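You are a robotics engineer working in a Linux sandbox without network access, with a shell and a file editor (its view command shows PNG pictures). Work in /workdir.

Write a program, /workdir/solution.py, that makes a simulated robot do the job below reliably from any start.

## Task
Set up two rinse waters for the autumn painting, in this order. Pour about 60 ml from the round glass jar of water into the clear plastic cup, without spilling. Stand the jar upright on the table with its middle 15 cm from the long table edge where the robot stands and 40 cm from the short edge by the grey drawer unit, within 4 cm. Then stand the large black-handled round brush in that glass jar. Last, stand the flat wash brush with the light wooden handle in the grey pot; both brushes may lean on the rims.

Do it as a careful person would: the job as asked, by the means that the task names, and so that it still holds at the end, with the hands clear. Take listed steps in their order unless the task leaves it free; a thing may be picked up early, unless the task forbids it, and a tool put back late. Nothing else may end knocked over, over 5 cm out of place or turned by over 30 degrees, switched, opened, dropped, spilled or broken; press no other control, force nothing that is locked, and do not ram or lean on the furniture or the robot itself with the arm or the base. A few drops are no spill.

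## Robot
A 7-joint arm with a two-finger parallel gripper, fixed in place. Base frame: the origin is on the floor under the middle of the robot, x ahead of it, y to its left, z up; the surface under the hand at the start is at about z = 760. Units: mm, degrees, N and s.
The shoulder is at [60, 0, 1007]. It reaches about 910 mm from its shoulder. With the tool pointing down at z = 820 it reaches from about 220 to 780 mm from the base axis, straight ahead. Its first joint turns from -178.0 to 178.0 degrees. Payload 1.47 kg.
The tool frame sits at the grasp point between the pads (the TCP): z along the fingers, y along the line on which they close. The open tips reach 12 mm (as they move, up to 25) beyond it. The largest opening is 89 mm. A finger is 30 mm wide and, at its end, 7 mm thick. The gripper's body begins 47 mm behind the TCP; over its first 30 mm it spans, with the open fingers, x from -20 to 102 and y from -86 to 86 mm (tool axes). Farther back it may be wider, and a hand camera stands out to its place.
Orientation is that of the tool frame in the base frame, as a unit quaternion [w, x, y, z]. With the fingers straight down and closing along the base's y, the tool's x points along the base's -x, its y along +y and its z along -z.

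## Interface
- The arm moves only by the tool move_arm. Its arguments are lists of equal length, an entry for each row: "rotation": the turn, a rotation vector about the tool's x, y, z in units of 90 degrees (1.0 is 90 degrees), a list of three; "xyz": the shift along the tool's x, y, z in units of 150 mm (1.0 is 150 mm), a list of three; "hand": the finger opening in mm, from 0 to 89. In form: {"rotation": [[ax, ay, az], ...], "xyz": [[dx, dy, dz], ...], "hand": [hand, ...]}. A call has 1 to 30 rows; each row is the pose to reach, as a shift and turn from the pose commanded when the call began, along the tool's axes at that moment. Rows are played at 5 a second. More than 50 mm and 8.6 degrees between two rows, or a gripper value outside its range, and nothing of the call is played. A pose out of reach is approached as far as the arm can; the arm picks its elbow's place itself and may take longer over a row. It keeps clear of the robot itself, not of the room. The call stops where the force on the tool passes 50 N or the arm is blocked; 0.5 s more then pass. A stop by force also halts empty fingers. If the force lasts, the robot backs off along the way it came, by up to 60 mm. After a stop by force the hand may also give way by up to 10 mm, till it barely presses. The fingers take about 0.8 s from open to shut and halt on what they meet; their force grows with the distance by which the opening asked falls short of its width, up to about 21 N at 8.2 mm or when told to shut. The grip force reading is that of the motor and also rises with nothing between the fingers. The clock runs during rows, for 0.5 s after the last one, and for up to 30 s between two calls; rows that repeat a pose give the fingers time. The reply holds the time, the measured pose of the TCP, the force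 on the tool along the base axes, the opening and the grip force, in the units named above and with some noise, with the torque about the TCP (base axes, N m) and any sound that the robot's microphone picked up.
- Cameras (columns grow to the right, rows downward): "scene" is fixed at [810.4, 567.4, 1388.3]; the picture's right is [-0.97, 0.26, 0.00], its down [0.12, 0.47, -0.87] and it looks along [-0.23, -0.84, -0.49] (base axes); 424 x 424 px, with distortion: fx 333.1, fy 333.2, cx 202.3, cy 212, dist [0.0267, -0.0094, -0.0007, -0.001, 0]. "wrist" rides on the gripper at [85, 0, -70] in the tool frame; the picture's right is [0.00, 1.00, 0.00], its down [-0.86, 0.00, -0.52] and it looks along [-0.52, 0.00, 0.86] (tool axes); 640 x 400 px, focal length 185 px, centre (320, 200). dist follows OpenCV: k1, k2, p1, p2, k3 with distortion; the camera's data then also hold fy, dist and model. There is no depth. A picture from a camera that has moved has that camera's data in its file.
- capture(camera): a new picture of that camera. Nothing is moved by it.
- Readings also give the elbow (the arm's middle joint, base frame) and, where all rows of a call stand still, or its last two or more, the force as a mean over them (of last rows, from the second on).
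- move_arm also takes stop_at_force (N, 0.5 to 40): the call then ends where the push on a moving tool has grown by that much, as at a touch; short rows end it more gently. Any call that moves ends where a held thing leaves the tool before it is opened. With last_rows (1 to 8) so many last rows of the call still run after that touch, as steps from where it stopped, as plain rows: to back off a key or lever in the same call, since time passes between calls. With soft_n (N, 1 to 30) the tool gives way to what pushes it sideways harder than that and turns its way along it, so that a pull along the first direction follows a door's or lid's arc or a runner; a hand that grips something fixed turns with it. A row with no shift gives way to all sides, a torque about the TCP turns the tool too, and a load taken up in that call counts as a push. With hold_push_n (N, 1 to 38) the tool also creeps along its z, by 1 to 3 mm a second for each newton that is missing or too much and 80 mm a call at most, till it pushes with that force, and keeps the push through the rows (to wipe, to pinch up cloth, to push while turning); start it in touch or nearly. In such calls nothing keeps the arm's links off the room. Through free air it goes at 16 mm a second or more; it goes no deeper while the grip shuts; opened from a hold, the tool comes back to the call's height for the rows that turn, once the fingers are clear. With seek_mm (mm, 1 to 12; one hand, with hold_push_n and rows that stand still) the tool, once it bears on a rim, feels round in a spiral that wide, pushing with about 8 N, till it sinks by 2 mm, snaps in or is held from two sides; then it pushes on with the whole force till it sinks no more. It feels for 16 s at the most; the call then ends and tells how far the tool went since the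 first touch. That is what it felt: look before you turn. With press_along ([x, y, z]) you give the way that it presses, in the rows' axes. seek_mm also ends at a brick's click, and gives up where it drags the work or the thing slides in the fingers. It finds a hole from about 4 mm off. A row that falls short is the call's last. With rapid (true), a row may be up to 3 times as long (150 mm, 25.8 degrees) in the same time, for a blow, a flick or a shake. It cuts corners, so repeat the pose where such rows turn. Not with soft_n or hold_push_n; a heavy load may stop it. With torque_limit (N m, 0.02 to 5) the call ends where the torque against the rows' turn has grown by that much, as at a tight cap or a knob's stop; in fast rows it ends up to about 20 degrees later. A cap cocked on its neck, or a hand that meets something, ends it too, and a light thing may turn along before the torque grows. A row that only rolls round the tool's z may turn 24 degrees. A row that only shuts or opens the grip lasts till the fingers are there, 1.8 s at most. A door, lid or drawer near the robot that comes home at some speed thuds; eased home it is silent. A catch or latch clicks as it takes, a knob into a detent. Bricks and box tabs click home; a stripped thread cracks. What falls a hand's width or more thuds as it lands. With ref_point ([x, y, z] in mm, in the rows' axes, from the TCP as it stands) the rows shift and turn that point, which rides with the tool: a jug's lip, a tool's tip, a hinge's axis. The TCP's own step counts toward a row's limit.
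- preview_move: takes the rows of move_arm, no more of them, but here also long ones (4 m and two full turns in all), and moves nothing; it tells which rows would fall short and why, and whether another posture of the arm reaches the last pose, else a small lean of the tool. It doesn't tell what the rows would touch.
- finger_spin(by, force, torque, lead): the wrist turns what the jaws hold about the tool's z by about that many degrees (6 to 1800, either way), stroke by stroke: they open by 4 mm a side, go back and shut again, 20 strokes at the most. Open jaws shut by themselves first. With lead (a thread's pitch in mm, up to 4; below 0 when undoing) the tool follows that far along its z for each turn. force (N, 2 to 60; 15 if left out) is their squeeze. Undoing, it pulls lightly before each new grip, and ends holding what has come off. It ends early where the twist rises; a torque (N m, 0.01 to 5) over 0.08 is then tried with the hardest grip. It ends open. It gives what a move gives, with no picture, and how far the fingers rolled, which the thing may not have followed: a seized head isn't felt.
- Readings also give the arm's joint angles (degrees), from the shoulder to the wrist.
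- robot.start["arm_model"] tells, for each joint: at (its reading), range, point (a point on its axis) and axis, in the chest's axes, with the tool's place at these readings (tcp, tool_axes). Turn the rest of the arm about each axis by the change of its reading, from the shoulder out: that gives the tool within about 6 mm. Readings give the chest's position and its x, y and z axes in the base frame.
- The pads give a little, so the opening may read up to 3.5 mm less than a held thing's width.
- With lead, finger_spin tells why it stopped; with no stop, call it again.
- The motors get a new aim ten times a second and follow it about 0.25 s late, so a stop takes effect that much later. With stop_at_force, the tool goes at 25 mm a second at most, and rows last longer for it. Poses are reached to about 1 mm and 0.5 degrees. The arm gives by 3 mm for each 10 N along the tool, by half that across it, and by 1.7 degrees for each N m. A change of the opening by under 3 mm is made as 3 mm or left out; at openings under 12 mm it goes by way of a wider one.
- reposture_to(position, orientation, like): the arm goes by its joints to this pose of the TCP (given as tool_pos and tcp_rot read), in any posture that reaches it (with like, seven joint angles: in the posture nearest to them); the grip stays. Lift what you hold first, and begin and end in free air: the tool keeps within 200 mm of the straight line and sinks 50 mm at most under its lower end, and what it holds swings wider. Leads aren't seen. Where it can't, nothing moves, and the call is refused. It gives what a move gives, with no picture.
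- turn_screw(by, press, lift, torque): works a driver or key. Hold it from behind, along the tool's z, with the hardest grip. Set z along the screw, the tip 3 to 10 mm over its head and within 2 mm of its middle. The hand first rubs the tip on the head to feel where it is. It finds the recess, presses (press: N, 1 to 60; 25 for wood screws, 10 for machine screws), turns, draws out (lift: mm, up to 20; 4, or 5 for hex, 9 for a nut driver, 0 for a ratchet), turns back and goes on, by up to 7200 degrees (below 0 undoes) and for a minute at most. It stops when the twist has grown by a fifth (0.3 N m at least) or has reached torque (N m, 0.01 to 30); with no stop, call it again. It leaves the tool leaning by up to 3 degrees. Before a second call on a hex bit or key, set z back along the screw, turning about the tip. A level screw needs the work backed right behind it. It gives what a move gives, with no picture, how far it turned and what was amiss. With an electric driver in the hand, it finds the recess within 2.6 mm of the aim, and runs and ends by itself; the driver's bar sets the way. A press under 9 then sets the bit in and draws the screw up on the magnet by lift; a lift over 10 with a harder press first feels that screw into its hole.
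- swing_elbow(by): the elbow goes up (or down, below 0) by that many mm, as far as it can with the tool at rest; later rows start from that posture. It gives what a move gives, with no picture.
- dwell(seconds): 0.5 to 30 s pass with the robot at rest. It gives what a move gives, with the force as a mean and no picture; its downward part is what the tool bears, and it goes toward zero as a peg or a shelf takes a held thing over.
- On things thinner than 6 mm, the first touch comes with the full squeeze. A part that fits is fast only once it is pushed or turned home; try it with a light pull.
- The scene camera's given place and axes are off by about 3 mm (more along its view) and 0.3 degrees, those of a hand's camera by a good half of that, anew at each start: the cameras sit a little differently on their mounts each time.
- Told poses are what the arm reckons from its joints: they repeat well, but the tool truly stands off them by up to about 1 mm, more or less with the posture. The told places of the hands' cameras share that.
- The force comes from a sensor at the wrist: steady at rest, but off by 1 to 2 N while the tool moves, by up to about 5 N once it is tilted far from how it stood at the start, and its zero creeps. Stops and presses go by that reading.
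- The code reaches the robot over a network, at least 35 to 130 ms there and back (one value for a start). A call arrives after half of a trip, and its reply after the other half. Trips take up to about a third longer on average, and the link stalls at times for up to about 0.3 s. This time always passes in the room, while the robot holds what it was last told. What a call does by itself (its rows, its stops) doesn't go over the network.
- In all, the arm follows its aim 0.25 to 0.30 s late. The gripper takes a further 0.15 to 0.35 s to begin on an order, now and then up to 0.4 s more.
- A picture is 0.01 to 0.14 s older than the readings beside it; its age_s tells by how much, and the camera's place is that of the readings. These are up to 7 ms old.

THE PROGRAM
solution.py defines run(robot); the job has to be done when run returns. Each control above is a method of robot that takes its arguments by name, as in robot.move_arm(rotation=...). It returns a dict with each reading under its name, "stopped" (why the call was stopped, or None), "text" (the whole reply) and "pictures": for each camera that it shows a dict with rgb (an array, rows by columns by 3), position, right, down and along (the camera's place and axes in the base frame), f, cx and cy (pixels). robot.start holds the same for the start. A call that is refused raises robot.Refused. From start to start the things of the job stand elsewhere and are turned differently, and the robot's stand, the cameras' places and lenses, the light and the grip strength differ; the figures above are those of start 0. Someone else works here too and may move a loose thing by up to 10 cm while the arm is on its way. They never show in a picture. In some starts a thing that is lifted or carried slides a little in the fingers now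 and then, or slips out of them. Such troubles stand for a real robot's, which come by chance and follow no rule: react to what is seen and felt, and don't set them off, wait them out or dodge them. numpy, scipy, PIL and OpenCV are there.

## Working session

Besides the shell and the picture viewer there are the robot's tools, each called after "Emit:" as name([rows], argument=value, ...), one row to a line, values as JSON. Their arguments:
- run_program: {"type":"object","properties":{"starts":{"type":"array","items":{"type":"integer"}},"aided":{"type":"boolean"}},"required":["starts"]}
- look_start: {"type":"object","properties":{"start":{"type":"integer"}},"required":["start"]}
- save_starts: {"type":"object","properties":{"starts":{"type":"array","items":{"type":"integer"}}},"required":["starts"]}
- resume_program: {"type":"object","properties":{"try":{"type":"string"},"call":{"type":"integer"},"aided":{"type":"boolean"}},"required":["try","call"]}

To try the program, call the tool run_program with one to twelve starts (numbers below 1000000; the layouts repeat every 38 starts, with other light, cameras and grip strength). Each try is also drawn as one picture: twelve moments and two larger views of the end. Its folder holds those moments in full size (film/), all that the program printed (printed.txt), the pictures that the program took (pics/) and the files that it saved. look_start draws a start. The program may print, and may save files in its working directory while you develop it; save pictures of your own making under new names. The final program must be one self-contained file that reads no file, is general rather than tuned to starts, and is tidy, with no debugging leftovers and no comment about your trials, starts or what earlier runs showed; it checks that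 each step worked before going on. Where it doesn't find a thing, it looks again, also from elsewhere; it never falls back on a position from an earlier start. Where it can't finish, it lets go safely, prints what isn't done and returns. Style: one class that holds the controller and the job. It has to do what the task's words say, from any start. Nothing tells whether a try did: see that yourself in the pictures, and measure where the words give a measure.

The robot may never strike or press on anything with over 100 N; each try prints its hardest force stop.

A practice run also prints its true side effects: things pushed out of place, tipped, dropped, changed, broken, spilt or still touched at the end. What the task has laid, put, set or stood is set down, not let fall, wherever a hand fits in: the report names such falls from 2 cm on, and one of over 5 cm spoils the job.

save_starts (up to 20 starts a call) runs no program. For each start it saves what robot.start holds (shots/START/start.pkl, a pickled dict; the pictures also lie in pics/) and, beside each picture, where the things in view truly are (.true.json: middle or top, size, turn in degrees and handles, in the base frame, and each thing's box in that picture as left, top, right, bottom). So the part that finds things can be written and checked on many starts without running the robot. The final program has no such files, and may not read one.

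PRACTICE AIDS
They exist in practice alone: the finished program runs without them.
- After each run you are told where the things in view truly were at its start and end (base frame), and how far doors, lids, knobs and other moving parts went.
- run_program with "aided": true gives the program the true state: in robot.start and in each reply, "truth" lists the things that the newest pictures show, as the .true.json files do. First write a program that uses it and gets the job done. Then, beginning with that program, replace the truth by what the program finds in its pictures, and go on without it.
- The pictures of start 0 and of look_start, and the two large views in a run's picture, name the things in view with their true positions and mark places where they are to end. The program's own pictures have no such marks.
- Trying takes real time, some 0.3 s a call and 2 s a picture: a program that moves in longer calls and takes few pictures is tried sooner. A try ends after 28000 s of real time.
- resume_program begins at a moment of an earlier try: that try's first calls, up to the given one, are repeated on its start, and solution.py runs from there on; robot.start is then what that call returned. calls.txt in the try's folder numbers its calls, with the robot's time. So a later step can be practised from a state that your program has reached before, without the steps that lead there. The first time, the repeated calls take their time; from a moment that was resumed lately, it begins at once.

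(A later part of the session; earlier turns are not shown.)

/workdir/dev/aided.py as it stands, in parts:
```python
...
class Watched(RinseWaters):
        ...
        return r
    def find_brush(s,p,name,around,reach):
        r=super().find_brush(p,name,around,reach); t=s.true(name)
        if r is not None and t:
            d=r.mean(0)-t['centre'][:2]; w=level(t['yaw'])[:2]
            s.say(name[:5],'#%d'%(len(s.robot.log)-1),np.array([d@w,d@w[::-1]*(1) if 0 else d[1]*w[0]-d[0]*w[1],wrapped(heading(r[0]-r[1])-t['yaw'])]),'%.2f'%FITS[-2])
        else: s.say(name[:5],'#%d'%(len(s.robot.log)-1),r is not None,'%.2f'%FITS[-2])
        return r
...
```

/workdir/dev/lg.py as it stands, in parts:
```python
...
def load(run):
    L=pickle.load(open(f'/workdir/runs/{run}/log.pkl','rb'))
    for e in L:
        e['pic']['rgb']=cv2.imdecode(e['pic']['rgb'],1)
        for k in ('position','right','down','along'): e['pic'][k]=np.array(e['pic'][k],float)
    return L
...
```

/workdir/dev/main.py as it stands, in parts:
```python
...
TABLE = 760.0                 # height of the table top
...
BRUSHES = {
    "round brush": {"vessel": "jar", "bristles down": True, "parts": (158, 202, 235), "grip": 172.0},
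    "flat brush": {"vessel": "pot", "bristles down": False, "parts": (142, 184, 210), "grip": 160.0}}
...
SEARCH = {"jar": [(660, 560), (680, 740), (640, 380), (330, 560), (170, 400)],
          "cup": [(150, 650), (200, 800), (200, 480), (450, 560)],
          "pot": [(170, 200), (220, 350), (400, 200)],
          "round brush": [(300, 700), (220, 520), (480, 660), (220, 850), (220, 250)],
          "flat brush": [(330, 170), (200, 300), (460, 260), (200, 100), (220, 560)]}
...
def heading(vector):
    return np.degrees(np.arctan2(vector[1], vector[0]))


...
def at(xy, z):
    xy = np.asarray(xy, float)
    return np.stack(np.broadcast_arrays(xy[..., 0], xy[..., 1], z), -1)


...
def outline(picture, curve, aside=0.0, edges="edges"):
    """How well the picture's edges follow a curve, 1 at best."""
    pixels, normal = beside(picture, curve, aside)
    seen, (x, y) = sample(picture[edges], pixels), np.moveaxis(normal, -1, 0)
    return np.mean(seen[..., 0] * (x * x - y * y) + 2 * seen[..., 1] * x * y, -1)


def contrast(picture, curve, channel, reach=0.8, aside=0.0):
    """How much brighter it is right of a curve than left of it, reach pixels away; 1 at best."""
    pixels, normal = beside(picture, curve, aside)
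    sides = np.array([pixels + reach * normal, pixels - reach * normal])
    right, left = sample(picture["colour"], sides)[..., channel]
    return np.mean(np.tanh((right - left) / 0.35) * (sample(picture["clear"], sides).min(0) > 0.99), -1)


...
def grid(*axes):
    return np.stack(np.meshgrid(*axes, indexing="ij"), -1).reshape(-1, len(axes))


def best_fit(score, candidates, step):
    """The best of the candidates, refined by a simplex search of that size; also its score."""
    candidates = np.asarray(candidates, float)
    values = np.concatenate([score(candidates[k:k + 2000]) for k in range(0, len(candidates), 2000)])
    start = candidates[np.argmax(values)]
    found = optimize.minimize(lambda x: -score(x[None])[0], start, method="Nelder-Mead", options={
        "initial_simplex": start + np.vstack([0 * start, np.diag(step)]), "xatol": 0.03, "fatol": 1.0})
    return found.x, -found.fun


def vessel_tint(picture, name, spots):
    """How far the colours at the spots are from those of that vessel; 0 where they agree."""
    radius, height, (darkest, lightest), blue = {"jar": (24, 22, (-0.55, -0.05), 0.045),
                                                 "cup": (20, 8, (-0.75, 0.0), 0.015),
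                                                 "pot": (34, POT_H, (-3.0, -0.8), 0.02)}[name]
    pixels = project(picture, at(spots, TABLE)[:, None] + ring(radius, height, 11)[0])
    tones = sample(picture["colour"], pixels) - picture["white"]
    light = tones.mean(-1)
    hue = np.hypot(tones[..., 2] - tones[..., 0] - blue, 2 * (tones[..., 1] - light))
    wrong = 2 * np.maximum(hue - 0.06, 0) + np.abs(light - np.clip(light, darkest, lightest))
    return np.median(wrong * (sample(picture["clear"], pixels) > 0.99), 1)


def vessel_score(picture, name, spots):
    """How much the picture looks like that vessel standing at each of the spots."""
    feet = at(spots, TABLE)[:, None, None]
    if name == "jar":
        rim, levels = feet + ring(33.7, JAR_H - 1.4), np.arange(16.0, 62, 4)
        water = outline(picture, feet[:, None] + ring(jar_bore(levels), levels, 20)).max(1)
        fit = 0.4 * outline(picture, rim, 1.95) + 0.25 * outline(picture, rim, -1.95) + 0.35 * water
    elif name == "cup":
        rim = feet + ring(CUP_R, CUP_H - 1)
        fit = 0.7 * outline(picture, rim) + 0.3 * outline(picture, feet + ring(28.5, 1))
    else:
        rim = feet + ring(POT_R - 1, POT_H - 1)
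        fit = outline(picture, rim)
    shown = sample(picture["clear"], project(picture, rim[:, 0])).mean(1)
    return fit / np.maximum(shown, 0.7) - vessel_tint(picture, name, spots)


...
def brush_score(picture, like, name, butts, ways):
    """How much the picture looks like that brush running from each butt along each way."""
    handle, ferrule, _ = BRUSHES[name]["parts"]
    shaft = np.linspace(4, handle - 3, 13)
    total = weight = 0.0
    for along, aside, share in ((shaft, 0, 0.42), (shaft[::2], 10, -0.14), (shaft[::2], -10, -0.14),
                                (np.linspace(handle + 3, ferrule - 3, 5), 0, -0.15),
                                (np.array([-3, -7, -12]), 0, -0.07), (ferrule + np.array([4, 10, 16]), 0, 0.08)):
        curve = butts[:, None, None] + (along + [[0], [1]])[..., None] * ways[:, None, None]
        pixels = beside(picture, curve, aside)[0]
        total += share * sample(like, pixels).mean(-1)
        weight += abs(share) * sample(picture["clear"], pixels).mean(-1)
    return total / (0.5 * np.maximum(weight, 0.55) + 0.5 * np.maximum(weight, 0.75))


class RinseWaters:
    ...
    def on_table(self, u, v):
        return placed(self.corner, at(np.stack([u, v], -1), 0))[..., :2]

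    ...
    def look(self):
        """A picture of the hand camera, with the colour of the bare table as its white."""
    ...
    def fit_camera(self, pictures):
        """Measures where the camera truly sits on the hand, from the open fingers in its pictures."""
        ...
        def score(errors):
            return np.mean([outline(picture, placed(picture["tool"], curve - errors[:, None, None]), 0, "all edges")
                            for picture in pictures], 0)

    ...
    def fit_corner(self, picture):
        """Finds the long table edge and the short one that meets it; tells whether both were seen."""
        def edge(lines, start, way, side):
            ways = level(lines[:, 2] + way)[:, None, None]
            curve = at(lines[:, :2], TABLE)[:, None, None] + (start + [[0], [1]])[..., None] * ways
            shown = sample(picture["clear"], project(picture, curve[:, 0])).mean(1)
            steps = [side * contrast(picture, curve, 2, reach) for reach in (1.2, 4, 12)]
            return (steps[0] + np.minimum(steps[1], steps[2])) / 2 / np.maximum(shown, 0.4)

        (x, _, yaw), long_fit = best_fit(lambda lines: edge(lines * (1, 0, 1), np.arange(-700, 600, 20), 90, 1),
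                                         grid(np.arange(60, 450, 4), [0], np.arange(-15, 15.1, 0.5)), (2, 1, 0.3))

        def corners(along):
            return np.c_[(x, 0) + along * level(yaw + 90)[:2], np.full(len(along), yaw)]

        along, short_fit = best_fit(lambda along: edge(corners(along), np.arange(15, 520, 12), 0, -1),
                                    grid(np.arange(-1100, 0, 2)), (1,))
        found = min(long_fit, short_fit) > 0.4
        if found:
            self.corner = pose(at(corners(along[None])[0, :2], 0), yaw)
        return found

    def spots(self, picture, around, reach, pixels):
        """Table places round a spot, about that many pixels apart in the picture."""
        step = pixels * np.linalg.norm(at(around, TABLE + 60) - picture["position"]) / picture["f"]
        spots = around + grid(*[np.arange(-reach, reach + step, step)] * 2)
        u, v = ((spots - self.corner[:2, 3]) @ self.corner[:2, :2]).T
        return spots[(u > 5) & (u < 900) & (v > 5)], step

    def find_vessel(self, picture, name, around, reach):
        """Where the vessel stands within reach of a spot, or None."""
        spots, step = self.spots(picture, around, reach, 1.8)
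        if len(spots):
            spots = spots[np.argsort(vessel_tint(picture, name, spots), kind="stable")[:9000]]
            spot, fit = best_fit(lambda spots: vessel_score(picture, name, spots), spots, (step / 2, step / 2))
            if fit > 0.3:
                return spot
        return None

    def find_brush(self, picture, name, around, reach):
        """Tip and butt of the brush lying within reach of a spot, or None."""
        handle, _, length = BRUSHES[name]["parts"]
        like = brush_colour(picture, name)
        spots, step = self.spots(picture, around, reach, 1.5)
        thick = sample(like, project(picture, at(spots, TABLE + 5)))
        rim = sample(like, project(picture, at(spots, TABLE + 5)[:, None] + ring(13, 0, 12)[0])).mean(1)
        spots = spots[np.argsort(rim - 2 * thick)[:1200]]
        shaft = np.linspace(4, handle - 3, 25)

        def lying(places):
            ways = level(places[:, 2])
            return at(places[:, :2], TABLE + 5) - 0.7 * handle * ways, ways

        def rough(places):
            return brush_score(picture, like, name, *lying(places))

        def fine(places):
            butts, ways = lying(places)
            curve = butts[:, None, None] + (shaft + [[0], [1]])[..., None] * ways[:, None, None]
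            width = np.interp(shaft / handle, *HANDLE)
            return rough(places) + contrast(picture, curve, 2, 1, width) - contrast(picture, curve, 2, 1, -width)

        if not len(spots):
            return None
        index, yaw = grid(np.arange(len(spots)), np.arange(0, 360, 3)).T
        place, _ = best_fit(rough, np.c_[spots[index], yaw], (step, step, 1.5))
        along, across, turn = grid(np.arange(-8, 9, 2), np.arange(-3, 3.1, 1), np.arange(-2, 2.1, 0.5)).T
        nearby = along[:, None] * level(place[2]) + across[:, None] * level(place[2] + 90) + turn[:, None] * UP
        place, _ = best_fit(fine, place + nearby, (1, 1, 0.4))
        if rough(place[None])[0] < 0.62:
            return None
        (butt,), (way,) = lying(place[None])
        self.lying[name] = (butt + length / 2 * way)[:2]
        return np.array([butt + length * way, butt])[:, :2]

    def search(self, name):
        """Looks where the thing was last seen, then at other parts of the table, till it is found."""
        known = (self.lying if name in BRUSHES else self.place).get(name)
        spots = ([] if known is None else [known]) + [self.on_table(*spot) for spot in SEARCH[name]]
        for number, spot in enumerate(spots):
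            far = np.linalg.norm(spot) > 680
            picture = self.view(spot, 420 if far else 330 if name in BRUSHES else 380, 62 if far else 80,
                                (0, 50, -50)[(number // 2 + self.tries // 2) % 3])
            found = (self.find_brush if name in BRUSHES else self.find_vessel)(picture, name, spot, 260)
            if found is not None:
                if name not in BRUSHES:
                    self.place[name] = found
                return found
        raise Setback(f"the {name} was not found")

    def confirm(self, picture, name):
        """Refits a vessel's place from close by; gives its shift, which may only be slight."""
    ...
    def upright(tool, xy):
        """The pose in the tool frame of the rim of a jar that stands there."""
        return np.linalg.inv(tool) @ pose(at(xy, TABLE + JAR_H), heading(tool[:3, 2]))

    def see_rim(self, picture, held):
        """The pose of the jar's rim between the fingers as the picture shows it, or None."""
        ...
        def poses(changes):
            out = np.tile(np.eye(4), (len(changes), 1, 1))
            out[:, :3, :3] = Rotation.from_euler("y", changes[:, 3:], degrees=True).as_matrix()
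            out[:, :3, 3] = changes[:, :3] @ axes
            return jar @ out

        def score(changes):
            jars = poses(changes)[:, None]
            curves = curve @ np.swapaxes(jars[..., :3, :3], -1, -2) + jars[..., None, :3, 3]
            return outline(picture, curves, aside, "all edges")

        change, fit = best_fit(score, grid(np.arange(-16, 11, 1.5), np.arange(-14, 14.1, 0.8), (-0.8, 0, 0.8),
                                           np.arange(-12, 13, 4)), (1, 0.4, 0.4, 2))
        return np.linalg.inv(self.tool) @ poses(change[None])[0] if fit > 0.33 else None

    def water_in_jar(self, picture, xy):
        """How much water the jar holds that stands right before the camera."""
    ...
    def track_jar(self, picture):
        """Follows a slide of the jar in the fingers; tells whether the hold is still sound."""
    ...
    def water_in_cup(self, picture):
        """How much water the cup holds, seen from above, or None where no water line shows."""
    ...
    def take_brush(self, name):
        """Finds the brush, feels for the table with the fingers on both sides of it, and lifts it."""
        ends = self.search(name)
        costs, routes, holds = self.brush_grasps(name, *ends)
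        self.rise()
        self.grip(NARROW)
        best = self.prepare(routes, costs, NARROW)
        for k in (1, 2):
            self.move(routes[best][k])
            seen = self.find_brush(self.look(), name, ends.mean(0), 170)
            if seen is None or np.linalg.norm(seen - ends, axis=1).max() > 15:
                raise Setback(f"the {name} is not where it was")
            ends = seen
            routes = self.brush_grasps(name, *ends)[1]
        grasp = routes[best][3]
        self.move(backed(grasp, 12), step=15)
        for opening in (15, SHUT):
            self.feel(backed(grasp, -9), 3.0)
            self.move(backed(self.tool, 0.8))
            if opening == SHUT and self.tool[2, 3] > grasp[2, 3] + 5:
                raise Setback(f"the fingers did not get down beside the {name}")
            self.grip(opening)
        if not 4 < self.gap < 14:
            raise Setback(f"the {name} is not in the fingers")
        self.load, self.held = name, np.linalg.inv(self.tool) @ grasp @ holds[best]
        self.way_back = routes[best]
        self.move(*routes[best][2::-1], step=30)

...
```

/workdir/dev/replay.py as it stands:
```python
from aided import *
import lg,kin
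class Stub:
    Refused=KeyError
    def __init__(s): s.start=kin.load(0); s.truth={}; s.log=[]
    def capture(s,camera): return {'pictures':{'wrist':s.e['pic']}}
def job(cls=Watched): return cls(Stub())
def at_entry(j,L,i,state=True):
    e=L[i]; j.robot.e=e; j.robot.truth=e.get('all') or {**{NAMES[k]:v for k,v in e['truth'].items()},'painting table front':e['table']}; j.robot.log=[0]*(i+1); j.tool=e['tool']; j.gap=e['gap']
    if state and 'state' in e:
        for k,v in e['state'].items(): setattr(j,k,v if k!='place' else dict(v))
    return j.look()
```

```bash
cd /workdir/dev; python3 - <<'E'
s=open('main.py').read()
def rep(a,b):
    global s
    assert s.count(a)==1,(s.count(a),a); s=s.replace(a,b)
rep("""        fit = 0.4 * outline(picture, rim, 1.95) + 0.25 * outline(picture, rim, -1.95) + 0.35 * water
""","""        dark_rim = 0.4 * contrast(picture, rim, 1, 1, 1.95) - 0.6 * contrast(picture, rim, 1, 1, -1.95)
        fit = 0.25 * outline(picture, rim, 1.95) + 0.5 * dark_rim + 0.25 * water
""")
rep("(picture, name, spot, 260)","(picture, name, spot, 330)")
open('main.py','w').write(s)
E
cat > t.py <<'E'
from replay import *
for run in ['010_start%s'%k for k in '2 0 30 34 10 21'.split()]+['009_start%d'%k for k in (0,1,2,7)]:
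    L=lg.load(run); j=job(); print('\n',run); t=time.time()
    P=[at_entry(j,L,0)]; j.fit_corner(P[0]); P+=[at_entry(j,L,i) for i in (1,2)]; j.fit_camera(P); j.fit_corner(P[0])
    for i,n in ((1,'pot'),(2,'cup'),(3,'jar')): j.place[n]=j.find_vessel(at_entry(j,L,i),n,j.on_table(*SEARCH[n][0]),330)
    for i in (5,6,7): p=at_entry(j,L,i); j.confirm(p,'jar')
    j.water_in_jar(p,j.place['jar'])
    if run[:3]=='010':
        held=j.upright(L[8]['tool'],L[8]['truth']['jar']['centre'][:2]); p=at_entry(j,L,9); j.load,j.held,j.gripped='jar',held,(held,j.see_rim(p,held))
        for i in (10,11,12,13,14,15):
            p=at_entry(j,L,i); j.track_jar(p)
            if 10<i<15:
                try: j.confirm(p,'cup'); j.water_in_cup(p)
                except Setback as e: print(e)
    else:
        for i,e in enumerate(L):
            if 'take_brush' in e['tag'] and e['cam']=='wrist' and e['gap']>15 and i<33:
                n=min(BRUSHES,key=lambda n:np.linalg.norm(e['truth'][n]['centre'][:2]-e['tool'][:2,3])+1000*(e['truth'][n]['centre'][2]>790))
                j.find_brush(at_entry(j,L,i),n,j.on_table(*SEARCH[n][0]),330)
    print('%.1fs'%(time.time()-t))
E
python3 t.py
```

```text
 010_start2
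cam [-0.4 -0.2 -0.8] 0.64; corner [ 1.  -1.3] 0.1 0.69 0.97; pot #1 1.3 0.66; cup #2 1.6 0.45; jar #3 0.8 0.73; 
in jar 148.8 0.62 pitch 28; cup #11 1.9 0.40; IN CUP None 0.05; IN CUP None 0.10; cup #13 2.5 0.40; IN CUP 68.9 0.36; IN CUP 69.3 0.39; 6.9s

 010_start0
cam [ 2.6  0.4 -1.1] 0.56; corner [ 2.6 -0.7] 0.2 0.88 0.74; pot #1 0.9 0.67; cup #2 1.4 0.46; jar #3 0.3 0.51; 
in jar 158.4 0.53 pitch 20; IN CUP None 0.09; IN CUP None 0.11; track True 3.4/2.8 tilt 42/40 g81.5 0.59; IN CUP 63.8 0.33; track True 3.7/5.3 tilt 45/45 g81.5 0.60; IN CUP 65.4 0.42; track True 6.5/4.7 tilt 4/5 g80.5 0.60; 6.5s

 010_start30
cam [-1.2  0.2 -0.9] 0.48; corner [-4.7 -2.1] -0.4 0.78 0.59; pot #1 2.4 0.65; cup #2 1.8 0.50; jar #3 1.4 0.50; 
in jar 161.4 0.64 pitch 28; track True 9.4/5.3 tilt 5/6 g80.2 0.54; track True 14.7/1.1 tilt 43/50 g80.2 0.44; cup #11 None 0.12; cup #11 None 0.13; the cup is not where it was
track False 15.2/1.5 tilt 48/55 g80.2 0.42; cup #12 None 0.09; cup #12 None 0.11; the cup is not where it was
track False 18.8/2.6 tilt 43/51 g80.2 0.37; the cup is not where it was
track False 25.2/9.6 tilt 40/55 g80.2 0.37; IN CUP 34.4 0.58; track False 25.2/12.9 tilt 13/5 g80.2 0.34; 6.2s

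 010_start34
cam [-0.2  1.4  2.1] 0.56; corner [-3.9 -3.4] -0.4 0.62 0.88; pot #1 0.6 0.63; cup #2 1.5 0.45; jar #3 1.6 0.51; 
in jar 157.3 0.66 pitch 28; track True 9.0/2.3 tilt 2/3 g81.5 0.66; track True 9.2/1.9 tilt 47/48 g81.5 0.59; cup #11 1.6 0.40; IN CUP None 0.07; track True 9.1/2.3 tilt 53/53 g81.5 0.61; IN CUP None 0.10; track True 9.1/2.5 tilt 48/48 g81.5 0.58; cup #13 1.9 0.40; IN CUP 77.2 0.38; track True 8.9/2.6 tilt 53/53 g81.5 0.61; IN CUP 77.0 0.43; track True 8.8/2.8 tilt 3/3 g81.5 0.68; 6.2s

 010_start10
cam [1.9 0.7 1.4] 0.57; corner [ 0.9 -2.4] 0.3 0.90 0.81; pot #1 0.8 0.61; cup #2 3.2 0.55; jar #3 1.1 0.49; 
in jar 156.5 0.57 pitch 28; IN CUP None 0.04; IN CUP None 0.05; IN CUP 65.5 0.36; IN CUP 66.6 0.42; track True 2.1/3.9 tilt 4/0 g84.3 0.66; 6.8s

 010_start21
cam [ 1.1 -1.5  1.5] 0.58; corner [-2.  -3.1] 0.1 0.87 0.63; pot #1 1.3 0.70; cup #2 0.9 0.51; jar #3 0.6 0.67; 
in jar 172.1 0.60 pitch 28; track True 2.1/1.3 tilt 43/44 g84.4 0.53; IN CUP None 0.07; track True 2.0/2.1 tilt 52/50 g84.4 0.57; IN CUP None 0.13; track True 2.4/2.4 tilt 48/45 g84.4 0.53; IN CUP 62.2 0.29; track True 2.1/0.8 tilt 50/49 g84.4 0.56; IN CUP 62.8 0.36; track True 2.1/0.8 tilt 1/0 g84.4 0.70; 5.7s

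 009_start0
cam [ 3.1 -0.1 -1.1] 0.54; corner [ 1.5 -0.5] 0.2 0.88 0.74; pot #1 1.3 0.67; cup #2 2.1 0.53; jar #3 1.1 0.51; 
in jar 157.9 0.54 pitch 20; round #16 [ 3.7  0.7 -0.1] 0.93; round #17 [3.2 2.2 0. ] 0.92; round #18 [1.5 1.8 0. ] 0.86; round #19 [4.3 0.9 0. ] 0.96; round #20 [3.  2.  0.1] 0.96; round #21 [-1.1  2.2  0.1] 0.96; flat  #29 [ 0.9 -0.7 -0.3] 0.95; flat  #30 [-0.9  0.7 -0.4] 0.98; flat  #31 [-2.4  0.5  0.2] 0.82; flat  #32 [ 0.3 -0.8 -0.1] 0.97; 37.2s

 009_start1
cam [-0.4 -0.7 -2.6] 0.59; corner [-0.1 -4.5] -0.3 0.67 0.96; pot #1 1.1 0.57; cup #2 0.7 0.48; jar #3 2.5 0.63; 
in jar 155.5 0.66 pitch 28; round #16 [ 1.2 -1.6 -0.3] 0.94; round #17 [ 0.5 -2.2 -0. ] 0.93; round #18 [-0.2 -1.9  0.1] 0.93; round #19 [ 1.1 -2.2  0.1] 0.98; round #20 [ 1.2 -2.1 -0.1] 0.97; round #21 [-1.2 -1.8  0.1] 0.94; flat  #29 [ 0.7  1.2 -0.5] 0.97; flat  #30 [-65.3   3.1 177.7] 0.99; flat  #31 [ 3.5  1.9 -0.3] 0.99; 38.2s

 009_start2
cam [-0.2 -0.2 -0.8] 0.57; corner [ 0.5 -1.8] 0.1 0.70 0.97; pot #1 1.8 0.66; cup #2 1.9 0.44; jar #3 0.6 0.72; 
in jar 148.6 0.61 pitch 28; round #16 [ 0.  -1.6 -0.2] 0.95; round #17 [-0.6 -1.5 -0.3] 0.94; round #18 [ 0.7 -0.6  0.1] 0.90; round #19 [ 1.4 -1.1  0.2] 0.96; round #20 [ 2.  -0.9  0.1] 0.96; round #21 [ 1.5 -0.5 -0. ] 0.98; round #26 [-1.7 -0.3  0.2] 0.86; round #27 [ 0.5  1.6 -0. ] 0.95; round #28 [-0.1  0.9 -1. ] 0.75; 36.5s

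 009_start7
cam [-0.9 -1.9 -0.4] 0.68; corner [ 1.9 -6.1] 0.3 0.63 0.93; pot #1 0.7 0.67; cup #2 1.1 0.54; jar #3 0.9 0.70; 
in jar 151.0 0.56 pitch 28; round #16 [ 203.6 -140.7  -66.9] 0.86; round #17 [-1.6  1.1  0.2] 0.94; round #18 [ 0.1  0.6 -0.5] 0.96; round #19 [ 1.   0.2 -0.3] 0.92; round #20 [-2.3  1.2  0. ] 0.96; round #21 [-2.7  0.6 -0.3] 0.96; flat  #29 [ 1.9 -0.9  0.4] 0.98; flat  #30 [1.4 1.3 0.4] 0.99; flat  #31 [2.4 1.4 0.3] 0.99; 36.8s
```

```bash
cd /workdir/dev; python3 - <<'E'
s=open('main.py').read()
def rep(a,b):
    global s
    assert s.count(a)==1,(s.count(a),a); s=s.replace(a,b)
a=s.index('def best_fit'); b=s.index('def vessel_tint')
s=s[:a]+'''def best_fit(score, candidates, step):
    """The best fit near the most promising candidates, searched in steps of that size; also its score."""
    offsets = grid(*[(-1, 0, 1)] * len(step)) * step
    for _ in range(3):
        values = np.concatenate([score(candidates[k:k + 2000]) for k in range(0, len(candidates), 2000)])
        leaders = candidates[np.argsort(-values)[:16]]
        candidates = np.unique(np.round(leaders[:, None] + offsets, 3).reshape(-1, len(step)), axis=0)
    found = optimize.minimize(lambda x: -score(x[None])[0], leaders[0], method="Nelder-Mead", options={
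        "initial_simplex": leaders[0] + np.vstack([np.zeros(len(step)), np.diag(step) / 2]),
        "xatol": 0.03, "fatol": 1.0})
    return found.x, -found.fun


'''+s[b:]
rep("    return total / (0.5 * np.maximum(weight, 0.55) + 0.5 * np.maximum(weight, 0.75))","    return total / (0.55 * weight + 0.45)")
rep("[:1200]]","[:500]]")
rep("""        index, yaw = grid(np.arange(len(spots)), np.arange(0, 360, 3)).T
        place, _ = best_fit(rough, np.c_[spots[index], yaw], (step, step, 1.5))
""","""        index, yaw = grid(np.arange(len(spots)), np.arange(0, 360, 4)).T
        place, _ = best_fit(rough, np.c_[spots[index], yaw], (step, step, 1.3))
""")
rep("spots, step = self.spots(picture, around, reach, 1.5)","spots, step = self.spots(picture, around, reach, 1.5)\n        if not len(spots):\n            return None")
rep("""        if not len(spots):
            return None
        index, yaw""","""        index, yaw""")
rep("grid(np.arange(60, 450, 4), [0], np.arange(-15, 15.1, 0.5))","grid(np.arange(60.0, 450, 4), [0], np.arange(-15, 15.1, 0.5))")
open('main.py','w').write(s)
E
sed -i 's/^for run in .*/for run in ["010_start30"]+["009_start%d"%k for k in (0,1,2,7)]:/' t.py; python3 t.py
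```

```text
 010_start30
cam [-1.2  0.2 -0.9] 0.48; corner [-4.7 -2.3] -0.4 0.78 0.59; pot #1 2.5 0.65; cup #2 1.8 0.51; jar #3 1.5 0.50; 
in jar 161.8 0.64 pitch 28; track True 9.4/5.5 tilt 6/6 g80.2 0.54; track True 9.8/5.2 tilt 50/50 g80.2 0.53; cup #11 None 0.12; cup #11 None 0.14; the cup is not where it was
track True 9.7/5.3 tilt 55/55 g80.2 0.50; cup #12 None 0.08; cup #12 None 0.13; the cup is not where it was
track True 13.4/0.8 tilt 46/51 g80.2 0.41; the cup is not where it was
track True 14.1/0.6 tilt 49/55 g80.2 0.46; IN CUP 34.5 0.58; track True 13.4/0.7 tilt 1/5 g80.2 0.46; 7.9s

 009_start0
cam [ 3.2 -0.1 -1.2] 0.54; corner [ 2.  -0.4] 0.2 0.87 0.74; pot #1 1.3 0.67; cup #2 2.1 0.53; jar #3 1.2 0.51; 
in jar 158.4 0.54 pitch 20; round #16 [ 3.5  0.7 -0.1] 0.93; round #17 [ 3.2  2.1 -0. ] 0.92; round #18 False 0.52; round #19 [4.4 1.  0.1] 0.96; round #20 [3.2 2.1 0.2] 0.96; round #21 [-1.1  2.2  0.1] 0.92; flat  #29 [ 1.  -0.7 -0.3] 0.95; flat  #30 [-0.9  0.8 -0.4] 0.91; flat  #31 [-2.5  0.5  0.2] 0.57; flat  #32 [ 0.3 -0.8 -0. ] 0.97; 25.3s

 009_start1
cam [-0.3 -0.7 -2.7] 0.59; corner [-0.1 -4.8] -0.2 0.67 0.96; pot #1 1.0 0.57; cup #2 0.6 0.48; jar #3 2.5 0.63; 
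in jar 156.3 0.66 pitch 28; round #16 [ 1.4 -1.6 -0.3] 0.94; round #17 [ 0.6 -2.2  0. ] 0.93; round #18 [-0.4 -1.9  0.1] 0.87; round #19 [ 1.6 -2.2  0.1] 0.98; round #20 [ 1.3 -1.9  0.3] 0.97; round #21 [-1.2 -1.8  0.1] 0.91; flat  #29 [ 0.7  1.3 -0.4] 0.97; flat  #30 [ 1.8  2.  -0.4] 0.98; flat  #31 [-53.    3.2 176.7] 0.76; 20.1s

 009_start2
cam [-0.2 -0.2 -0.8] 0.57; corner [ 0.6 -1.9] 0.1 0.70 0.97; pot #1 1.7 0.66; cup #2 1.9 0.44; jar #3 0.5 0.72; 
in jar 148.6 0.61 pitch 28; round #16 [ 0.1 -1.5 -0.2] 0.95; round #17 [-0.6 -1.5 -0.3] 0.93; round #18 False 0.56; round #19 [ 1.3 -1.2  0.1] 0.96; round #20 [ 1.9 -0.9  0.1] 0.97; round #21 [ 1.5 -0.5 -0. ] 0.91; round #26 [-1.5 -0.3  0.3] 0.85; round #27 [ 0.5  1.5 -0. ] 0.95; round #28 [-15.1   2.2 174.4] 0.69; 19.7s

 009_start7
cam [-0.9 -1.9 -0.5] 0.68; corner [ 1.8 -6.2] 0.3 0.63 0.93; pot #1 0.7 0.67; cup #2 1.2 0.53; jar #3 0.9 0.70; 
in jar 150.8 0.56 pitch 28; round #16 [0.1 0.  0.2] 0.93; round #17 [-1.6  1.1  0.2] 0.94; round #18 False 0.73; round #19 [ 0.6 -0.1 -0.5] 0.92; round #20 [-2.3  1.1  0.1] 0.96; round #21 [-2.6  0.6 -0.3] 0.92; flat  #29 [ 2.  -0.8  0.5] 0.98; flat  #30 [1.2 1.2 0.4] 0.99; flat  #31 [ -66.    -0.1 -177.4] 0.83; 17.6s
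```

```bash
cd /workdir/dev; python3 - <<'E'
s=open('main.py').read()
def rep(a,b):
    global s
    assert s.count(a)==1,(s.count(a),a); s=s.replace(a,b)
rep('''        step = pixels * np.linalg.norm(at(around, TABLE + 60) - picture["position"]) / picture["f"]
''','''        step = max(pixels * np.linalg.norm(at(around, TABLE + 60) - picture["position"]) / picture["f"], least)
''')
rep("def spots(self, picture, around, reach, pixels):","def spots(self, picture, around, reach, least):")
rep('"""Table places round a spot, about that many pixels apart in the picture."""','"""Table places round a spot, under two pixels apart in the picture, and their spacing."""')
rep("max(pixels * np.linalg.norm","max(1.7 * np.linalg.norm")
rep("self.spots(picture, around, reach, 1.8)","self.spots(picture, around, reach, 1.0)")
rep("self.spots(picture, around, reach, 1.5)","self.spots(picture, around, reach, 2.8)")
rep("def find_brush(self, picture, name, around, reach):","def find_brush(self, picture, name, around, reach, yaws=range(0, 360, 4)):")
rep("grid(np.arange(len(spots)), np.arange(0, 360, 4)).T","grid(np.arange(len(spots)), np.arange(len(yaws))).T")
rep("np.c_[spots[index], yaw], (step, step, 1.3))","np.c_[spots[index], np.array(yaws)[yaw]], (step, step, 1.3))")
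rep("""            seen = self.find_brush(self.look(), name, ends.mean(0), 170)
""","""            yaws = heading(ends[0] - ends[1]) + np.arange(-20, 21, 2)
            seen = self.find_brush(self.look(), name, ends.mean(0), 150, yaws)
""")
rep('''        def score(changes):
            jars = poses(changes)[:, None]
            curves = curve @ np.swapaxes(jars[..., :3, :3], -1, -2) + jars[..., None, :3, 3]
            return outline(picture, curves, aside, "all edges")

        change, fit = best_fit(score, grid(np.arange(-16, 11, 1.5), np.arange(-14, 14.1, 0.8), (-0.8, 0, 0.8),
                                           np.arange(-12, 13, 4)), (1, 0.4, 0.4, 2))
''','''        def score(changes):
            jars = poses(changes)[:, None]
            curves = curve @ np.swapaxes(jars[..., :3, :3], -1, -2) + jars[..., None, :3, 3]
            return outline(picture, curves, aside, "all edges")

        change, fit = best_fit(score, grid(np.arange(-16, 11, 1.0), np.arange(-14, 14.1, 0.6), (-0.9, 0, 0.9),
                                           np.arange(-12, 13, 2.0)), (0.5, 0.3, 0.4, 1))
''')
open('main.py','w').write(s)
E
sed -i 's/def find_brush(s,p,name,around,reach):/def find_brush(s,p,name,*a):/; s/super().find_brush(p,name,around,reach)/super().find_brush(p,name,*a)/' aided.py; python3 t.py
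```

```text
 010_start30
cam [-1.2  0.2 -0.9] 0.48; corner [-4.7 -2.3] -0.4 0.78 0.59; pot #1 2.5 0.65; cup #2 1.7 0.50; jar #3 1.6 0.50; 
in jar 161.5 0.64 pitch 28; track True 9.3/5.5 tilt 6/6 g80.2 0.54; track True 9.9/5.1 tilt 50/50 g80.2 0.53; cup #11 None 0.12; cup #11 None 0.14; the cup is not where it was
track True 9.6/5.2 tilt 55/55 g80.2 0.50; cup #12 None 0.08; cup #12 None 0.12; the cup is not where it was
track True 9.4/5.8 tilt 51/51 g80.2 0.55; the cup is not where it was
track True 9.7/5.9 tilt 56/55 g80.2 0.57; IN CUP 34.5 0.58; track True 8.9/5.5 tilt 6/5 g80.2 0.57; 13.3s

 009_start0
cam [ 3.2 -0.1 -1.2] 0.54; corner [ 2.  -0.4] 0.2 0.87 0.74; pot #1 1.3 0.67; cup #2 2.1 0.53; jar #3 1.2 0.51; 
in jar 158.7 0.54 pitch 20; round #16 [ 3.6  0.7 -0.1] 0.93; round #17 [ 3.2  2.1 -0. ] 0.92; round #18 [1.5 1.8 0.1] 0.82; round #19 [4.4 1.  0.1] 0.96; round #20 [3.1 2.1 0.1] 0.97; round #21 [-1.   2.2  0.1] 0.91; flat  #29 [ 0.8 -0.7 -0.3] 0.95; flat  #30 [ 3.4  0.9 -0.1] 0.91; flat  #31 [-2.4  0.4  0.2] 0.71; flat  #32 [ 0.2 -0.8  0. ] 0.97; 13.0s

 009_start1
cam [-0.3 -0.7 -2.7] 0.59; corner [-0.1 -4.8] -0.2 0.67 0.96; pot #1 1.4 0.56; cup #2 0.8 0.48; jar #3 2.5 0.63; 
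in jar 156.7 0.66 pitch 28; round #16 [ 1.4 -1.6 -0.3] 0.94; round #17 [ 0.5 -2.2  0. ] 0.93; round #18 [-0.2 -1.9  0.1] 0.86; round #19 [ 1.5 -2.2  0.2] 0.98; round #20 [ 1.3 -2.1 -0. ] 0.97; round #21 [-1.1 -1.8  0.1] 0.90; flat  #29 [ 0.8  1.3 -0.4] 0.97; flat  #30 [ 1.9  2.1 -0.4] 0.98; flat  #31 [ 3.6  1.8 -0.3] 0.86; 11.0s

 009_start2
cam [-0.2 -0.2 -0.8] 0.57; corner [ 0.6 -1.9] 0.1 0.70 0.97; pot #1 1.7 0.66; cup #2 1.8 0.44; jar #3 0.6 0.72; 
in jar 148.6 0.61 pitch 28; round #16 [-0.  -1.6 -0.3] 0.95; round #17 [-0.6 -1.5 -0.3] 0.93; round #18 [-0.6 -0.6  0. ] 0.86; round #19 [ 1.7 -1.1  0.2] 0.96; round #20 [ 2.  -0.9  0.1] 0.97; round #21 [ 1.5 -0.5 -0. ] 0.92; round #26 [-1.4 -0.5  0.3] 0.85; round #27 [ 0.5  1.5 -0. ] 0.95; round #28 [-15.2   2.2 174.4] 0.69; 10.9s

 009_start7
cam [-0.9 -1.9 -0.5] 0.68; corner [ 1.8 -6.2] 0.3 0.63 0.93; pot #1 0.7 0.67; cup #2 1.0 0.54; jar #3 0.9 0.70; 
in jar 150.0 0.56 pitch 28; round #16 [0.1 0.1 0.1] 0.93; round #17 [-1.6  1.1  0.2] 0.94; round #18 [ 0.4  0.7 -0.4] 0.85; round #19 [ 0.7  0.1 -0.3] 0.92; round #20 [-2.2  1.2  0.1] 0.96; round #21 [-2.6  0.6 -0.3] 0.92; flat  #29 [ 1.8 -0.9  0.5] 0.98; flat  #30 [1.2 1.2 0.4] 0.99; flat  #31 [-0.3  1.4  0.3] 0.93; 11.0s
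```

```bash
cd /workdir; cat solution.py; ls dev runs | head -80; wc -l dev/main.py; cat dev/aided.py
```

```text
import sys; sys.path.insert(0,'/workdir/dev')
import aided
def run(robot): aided.run(robot,aided.Dump)
dev:
__pycache__
aided.py
allfake.sh
base.py
fake.py
iktest.py
kin.py
lay.py
lg.py
main.py
main_old.py
mont.py
ortho.py
replay.py
shape.pkl
shape.py
summ.sh
t.py
t2.py
vis.py

runs:
003_start0
004_start0
005_start21
006_start21
007_start135
007_start173
007_start21
007_start211
007_start59
007_start97
008_start5
009_start0
009_start1
009_start2
009_start7
010_start0
010_start10
010_start2
010_start21
010_start30
010_start34
1195 dev/main.py
import numpy as np, pickle, os, sys, time, traceback
import main
from main import *
np.set_printoptions(precision=1,suppress=True,linewidth=170)
NAMES={'jar':'glass water jar','cup':'clear plastic cup','pot':'grey brush pot','round brush':'large round brush','flat brush':'flat wash brush'}
class Spy:
    def __init__(s,robot):
        s._r=robot; s.start=robot.start; s.Refused=robot.Refused; s.truth={}; s.log=[]; s.eat(robot.start); s.owner=None; s.n=0; s.t=0; s.reply=robot.start; s.calls=[]
    def eat(s,r):
        for t in r.get('truth') or []: s.truth[t['name']]=t
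    def __getattr__(s,name):
        def f(**kw):
            r=getattr(s._r,name)(**kw); s.eat(r); s.n+=1
            o=s.owner
            fr=sys._getframe(1); tag=[]
            while fr and len(tag)<7:
                if fr.f_code.co_filename.endswith('main.py'): tag.append(fr.f_code.co_name)
                fr=fr.f_back
            if name=='capture':
                pic=r['pictures'].get(kw['camera'])
                if pic: s.log.append(dict(n=s.n,cam=kw['camera'],tag=tag,pic=pic,tool=o.tool.copy(),gap=o.gap,hand=o.hand,reply={k:v for k,v in s.reply.items() if k not in('pictures','truth')},truth={k:dict(s.truth[v]) for k,v in NAMES.items() if v in s.truth},all=dict(s.truth),fresh=[t['name'] for t in r.get('truth') or []],table=s.truth.get('painting table front'),
                    state=dict(camera_error=o.camera_error,corner=o.corner,place=dict(o.place),load=o.load,held=o.held,gripped=o.gripped)))
            else:
                s.reply=r; s.t=r['t']; s.calls.append((s.n,tag,{k:v for k,v in r.items() if k not in('pictures','truth')}))
                if r.get('stopped') and 'as much as was asked' not in r['stopped']: print('  !! call',s.n,tag[:4],r['stopped'])
            if r.get('sound'): print('  sound',s.n,r['sound'])
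            return r
        return f
FITS=[]
_bf=main.best_fit
def bf(*a):
    r=_bf(*a); FITS.append(r[1]); return r
main.best_fit=bf
class Watched(RinseWaters):
    """the real program; prints how its findings compare with the truth"""
    def say(s,*a): print(*[round(float(x),1) if isinstance(x,(float,np.floating)) else x for x in a],end='; ',flush=True)
    def true(s,name): return s.robot.truth.get(NAMES[name])
    def fit_corner(s,p):
        ok=super().fit_corner(p); T=s.robot.truth.get('painting table front')
        if not ok: s.say('NO corner',np.round(FITS[-2:],2).tolist())
        elif T and s.camera_error.any(): s.say('corner',s.corner[:2,3]-(T['top'][0]-135,T['top'][1]-885),'%.1f'%heading(s.corner[:3,0]),'%.2f %.2f'%tuple(FITS[-2:]))
        return ok
    def fit_camera(s,p): super().fit_camera(p); s.say('cam',s.camera_error,'%.2f'%FITS[-1])
    def find_vessel(s,p,name,around,reach):
        r=super().find_vessel(p,name,around,reach); t=s.true(name)
        e=None if r is None else np.linalg.norm(r-t['centre'][:2]) if t else -1
        if r is None or e>4 or FITS[-1]<.42 or reach>200: s.say(name,'#%d'%(len(s.robot.log)-1),e,'%.2f'%FITS[-1])
        return r
    def find_brush(s,p,name,*a):
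        r=super().find_brush(p,name,*a); t=s.true(name)
        if r is not None and t:
            d=r.mean(0)-t['centre'][:2]; w=level(t['yaw'])[:2]
            s.say(name[:5],'#%d'%(len(s.robot.log)-1),np.array([d@w,d@w[::-1]*(1) if 0 else d[1]*w[0]-d[0]*w[1],wrapped(heading(r[0]-r[1])-t['yaw'])]),'%.2f'%FITS[-2])
        else: s.say(name[:5],'#%d'%(len(s.robot.log)-1),r is not None,'%.2f'%FITS[-2])
        return r
    def water_in_jar(s,p,xy): r=super().water_in_jar(p,xy); s.say('\nin jar',r,'%.2f'%FITS[-1],'pitch %.0f'%np.degrees(np.arcsin(-s.tool[2,2]))); return r
    def water_in_cup(s,p): r=super().water_in_cup(p); s.say('IN CUP',r,'%.2f'%FITS[-1]); return r
    def track_jar(s,p):
        r=super().track_jar(p); t=s.true('jar'); J=s.tool@s.held; d=apart(s.held,s.gripped[0])
        if d[0]>0 or not r or FITS[-1]<.45: s.say('track',r,'%.1f/%.1f'%d,'tilt %.0f/%s'%(np.degrees(np.arccos(min(J[2,2],1))),t and t['tilt']),'g%.1f'%s.gap,'%.2f'%FITS[-1])
        return r
    def brush_stands(s,name): r=super().brush_stands(name); s.say('stands',r,'%.2f'%FITS[-1],'\n'); return r
    def attempt(s,*a,**k):
        r=super().attempt(*a,**k); s.say('[n%d t%.0f]'%(s.robot.n,s.robot.t)); return r
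class Dump(Watched):
    """the whole job, then empties the cup on the table"""
    brushes=True
    def stand_brush(s,name):
        if s.brushes: super().stand_brush(name)
    def run(s):
        super().run(); s.tries=0; xy=s.place['cup']; routes=[]
        for yaw in SIDES:
            g=pointing(at(xy,TABLE+72)-4*level(yaw),yaw,25); up=shifted(g,60*UP)
            routes.append([shifted(backed(g,150),160*UP),shifted(backed(g,110),40*UP),backed(g,60),g,up,up@pose(tilt=-60),shifted(up@pose(tilt=-115),40*UP)])
        s.rise(); s.grip(OPEN); r=routes[s.prepare(routes,0,OPEN,skip=['cup'])]
        s.move(*r[1:4],step=25); s.grip(SHUT); s.move(*r[4:],step=25); s.note(s.robot.dwell(seconds=2))
class PourDump(Dump):
    brushes=False
class Survey(Watched):
    def run(s):
        s.survey(); s.search('jar')
        p=s.view(s.place['jar'],200,55,heading(s.place['jar'])); s.confirm(p,'jar'); s.water_in_jar(p,s.place['jar'])
        for b in BRUSHES: s.search(b)
def run(robot,cls=Watched):
    spy=Spy(robot); job=cls(spy); spy.owner=job
    try: job.run()
    except Exception: traceback.print_exc(file=sys.stdout)
    finally:
        if spy.log:
            import cv2
            for e in spy.log: e['pic']=dict(e['pic'],rgb=cv2.imencode('.png',e['pic']['rgb'])[1])
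            pickle.dump(spy.log,open('log.pkl','wb')); pickle.dump(spy.calls,open('calls.pkl','wb'))
    return job
```

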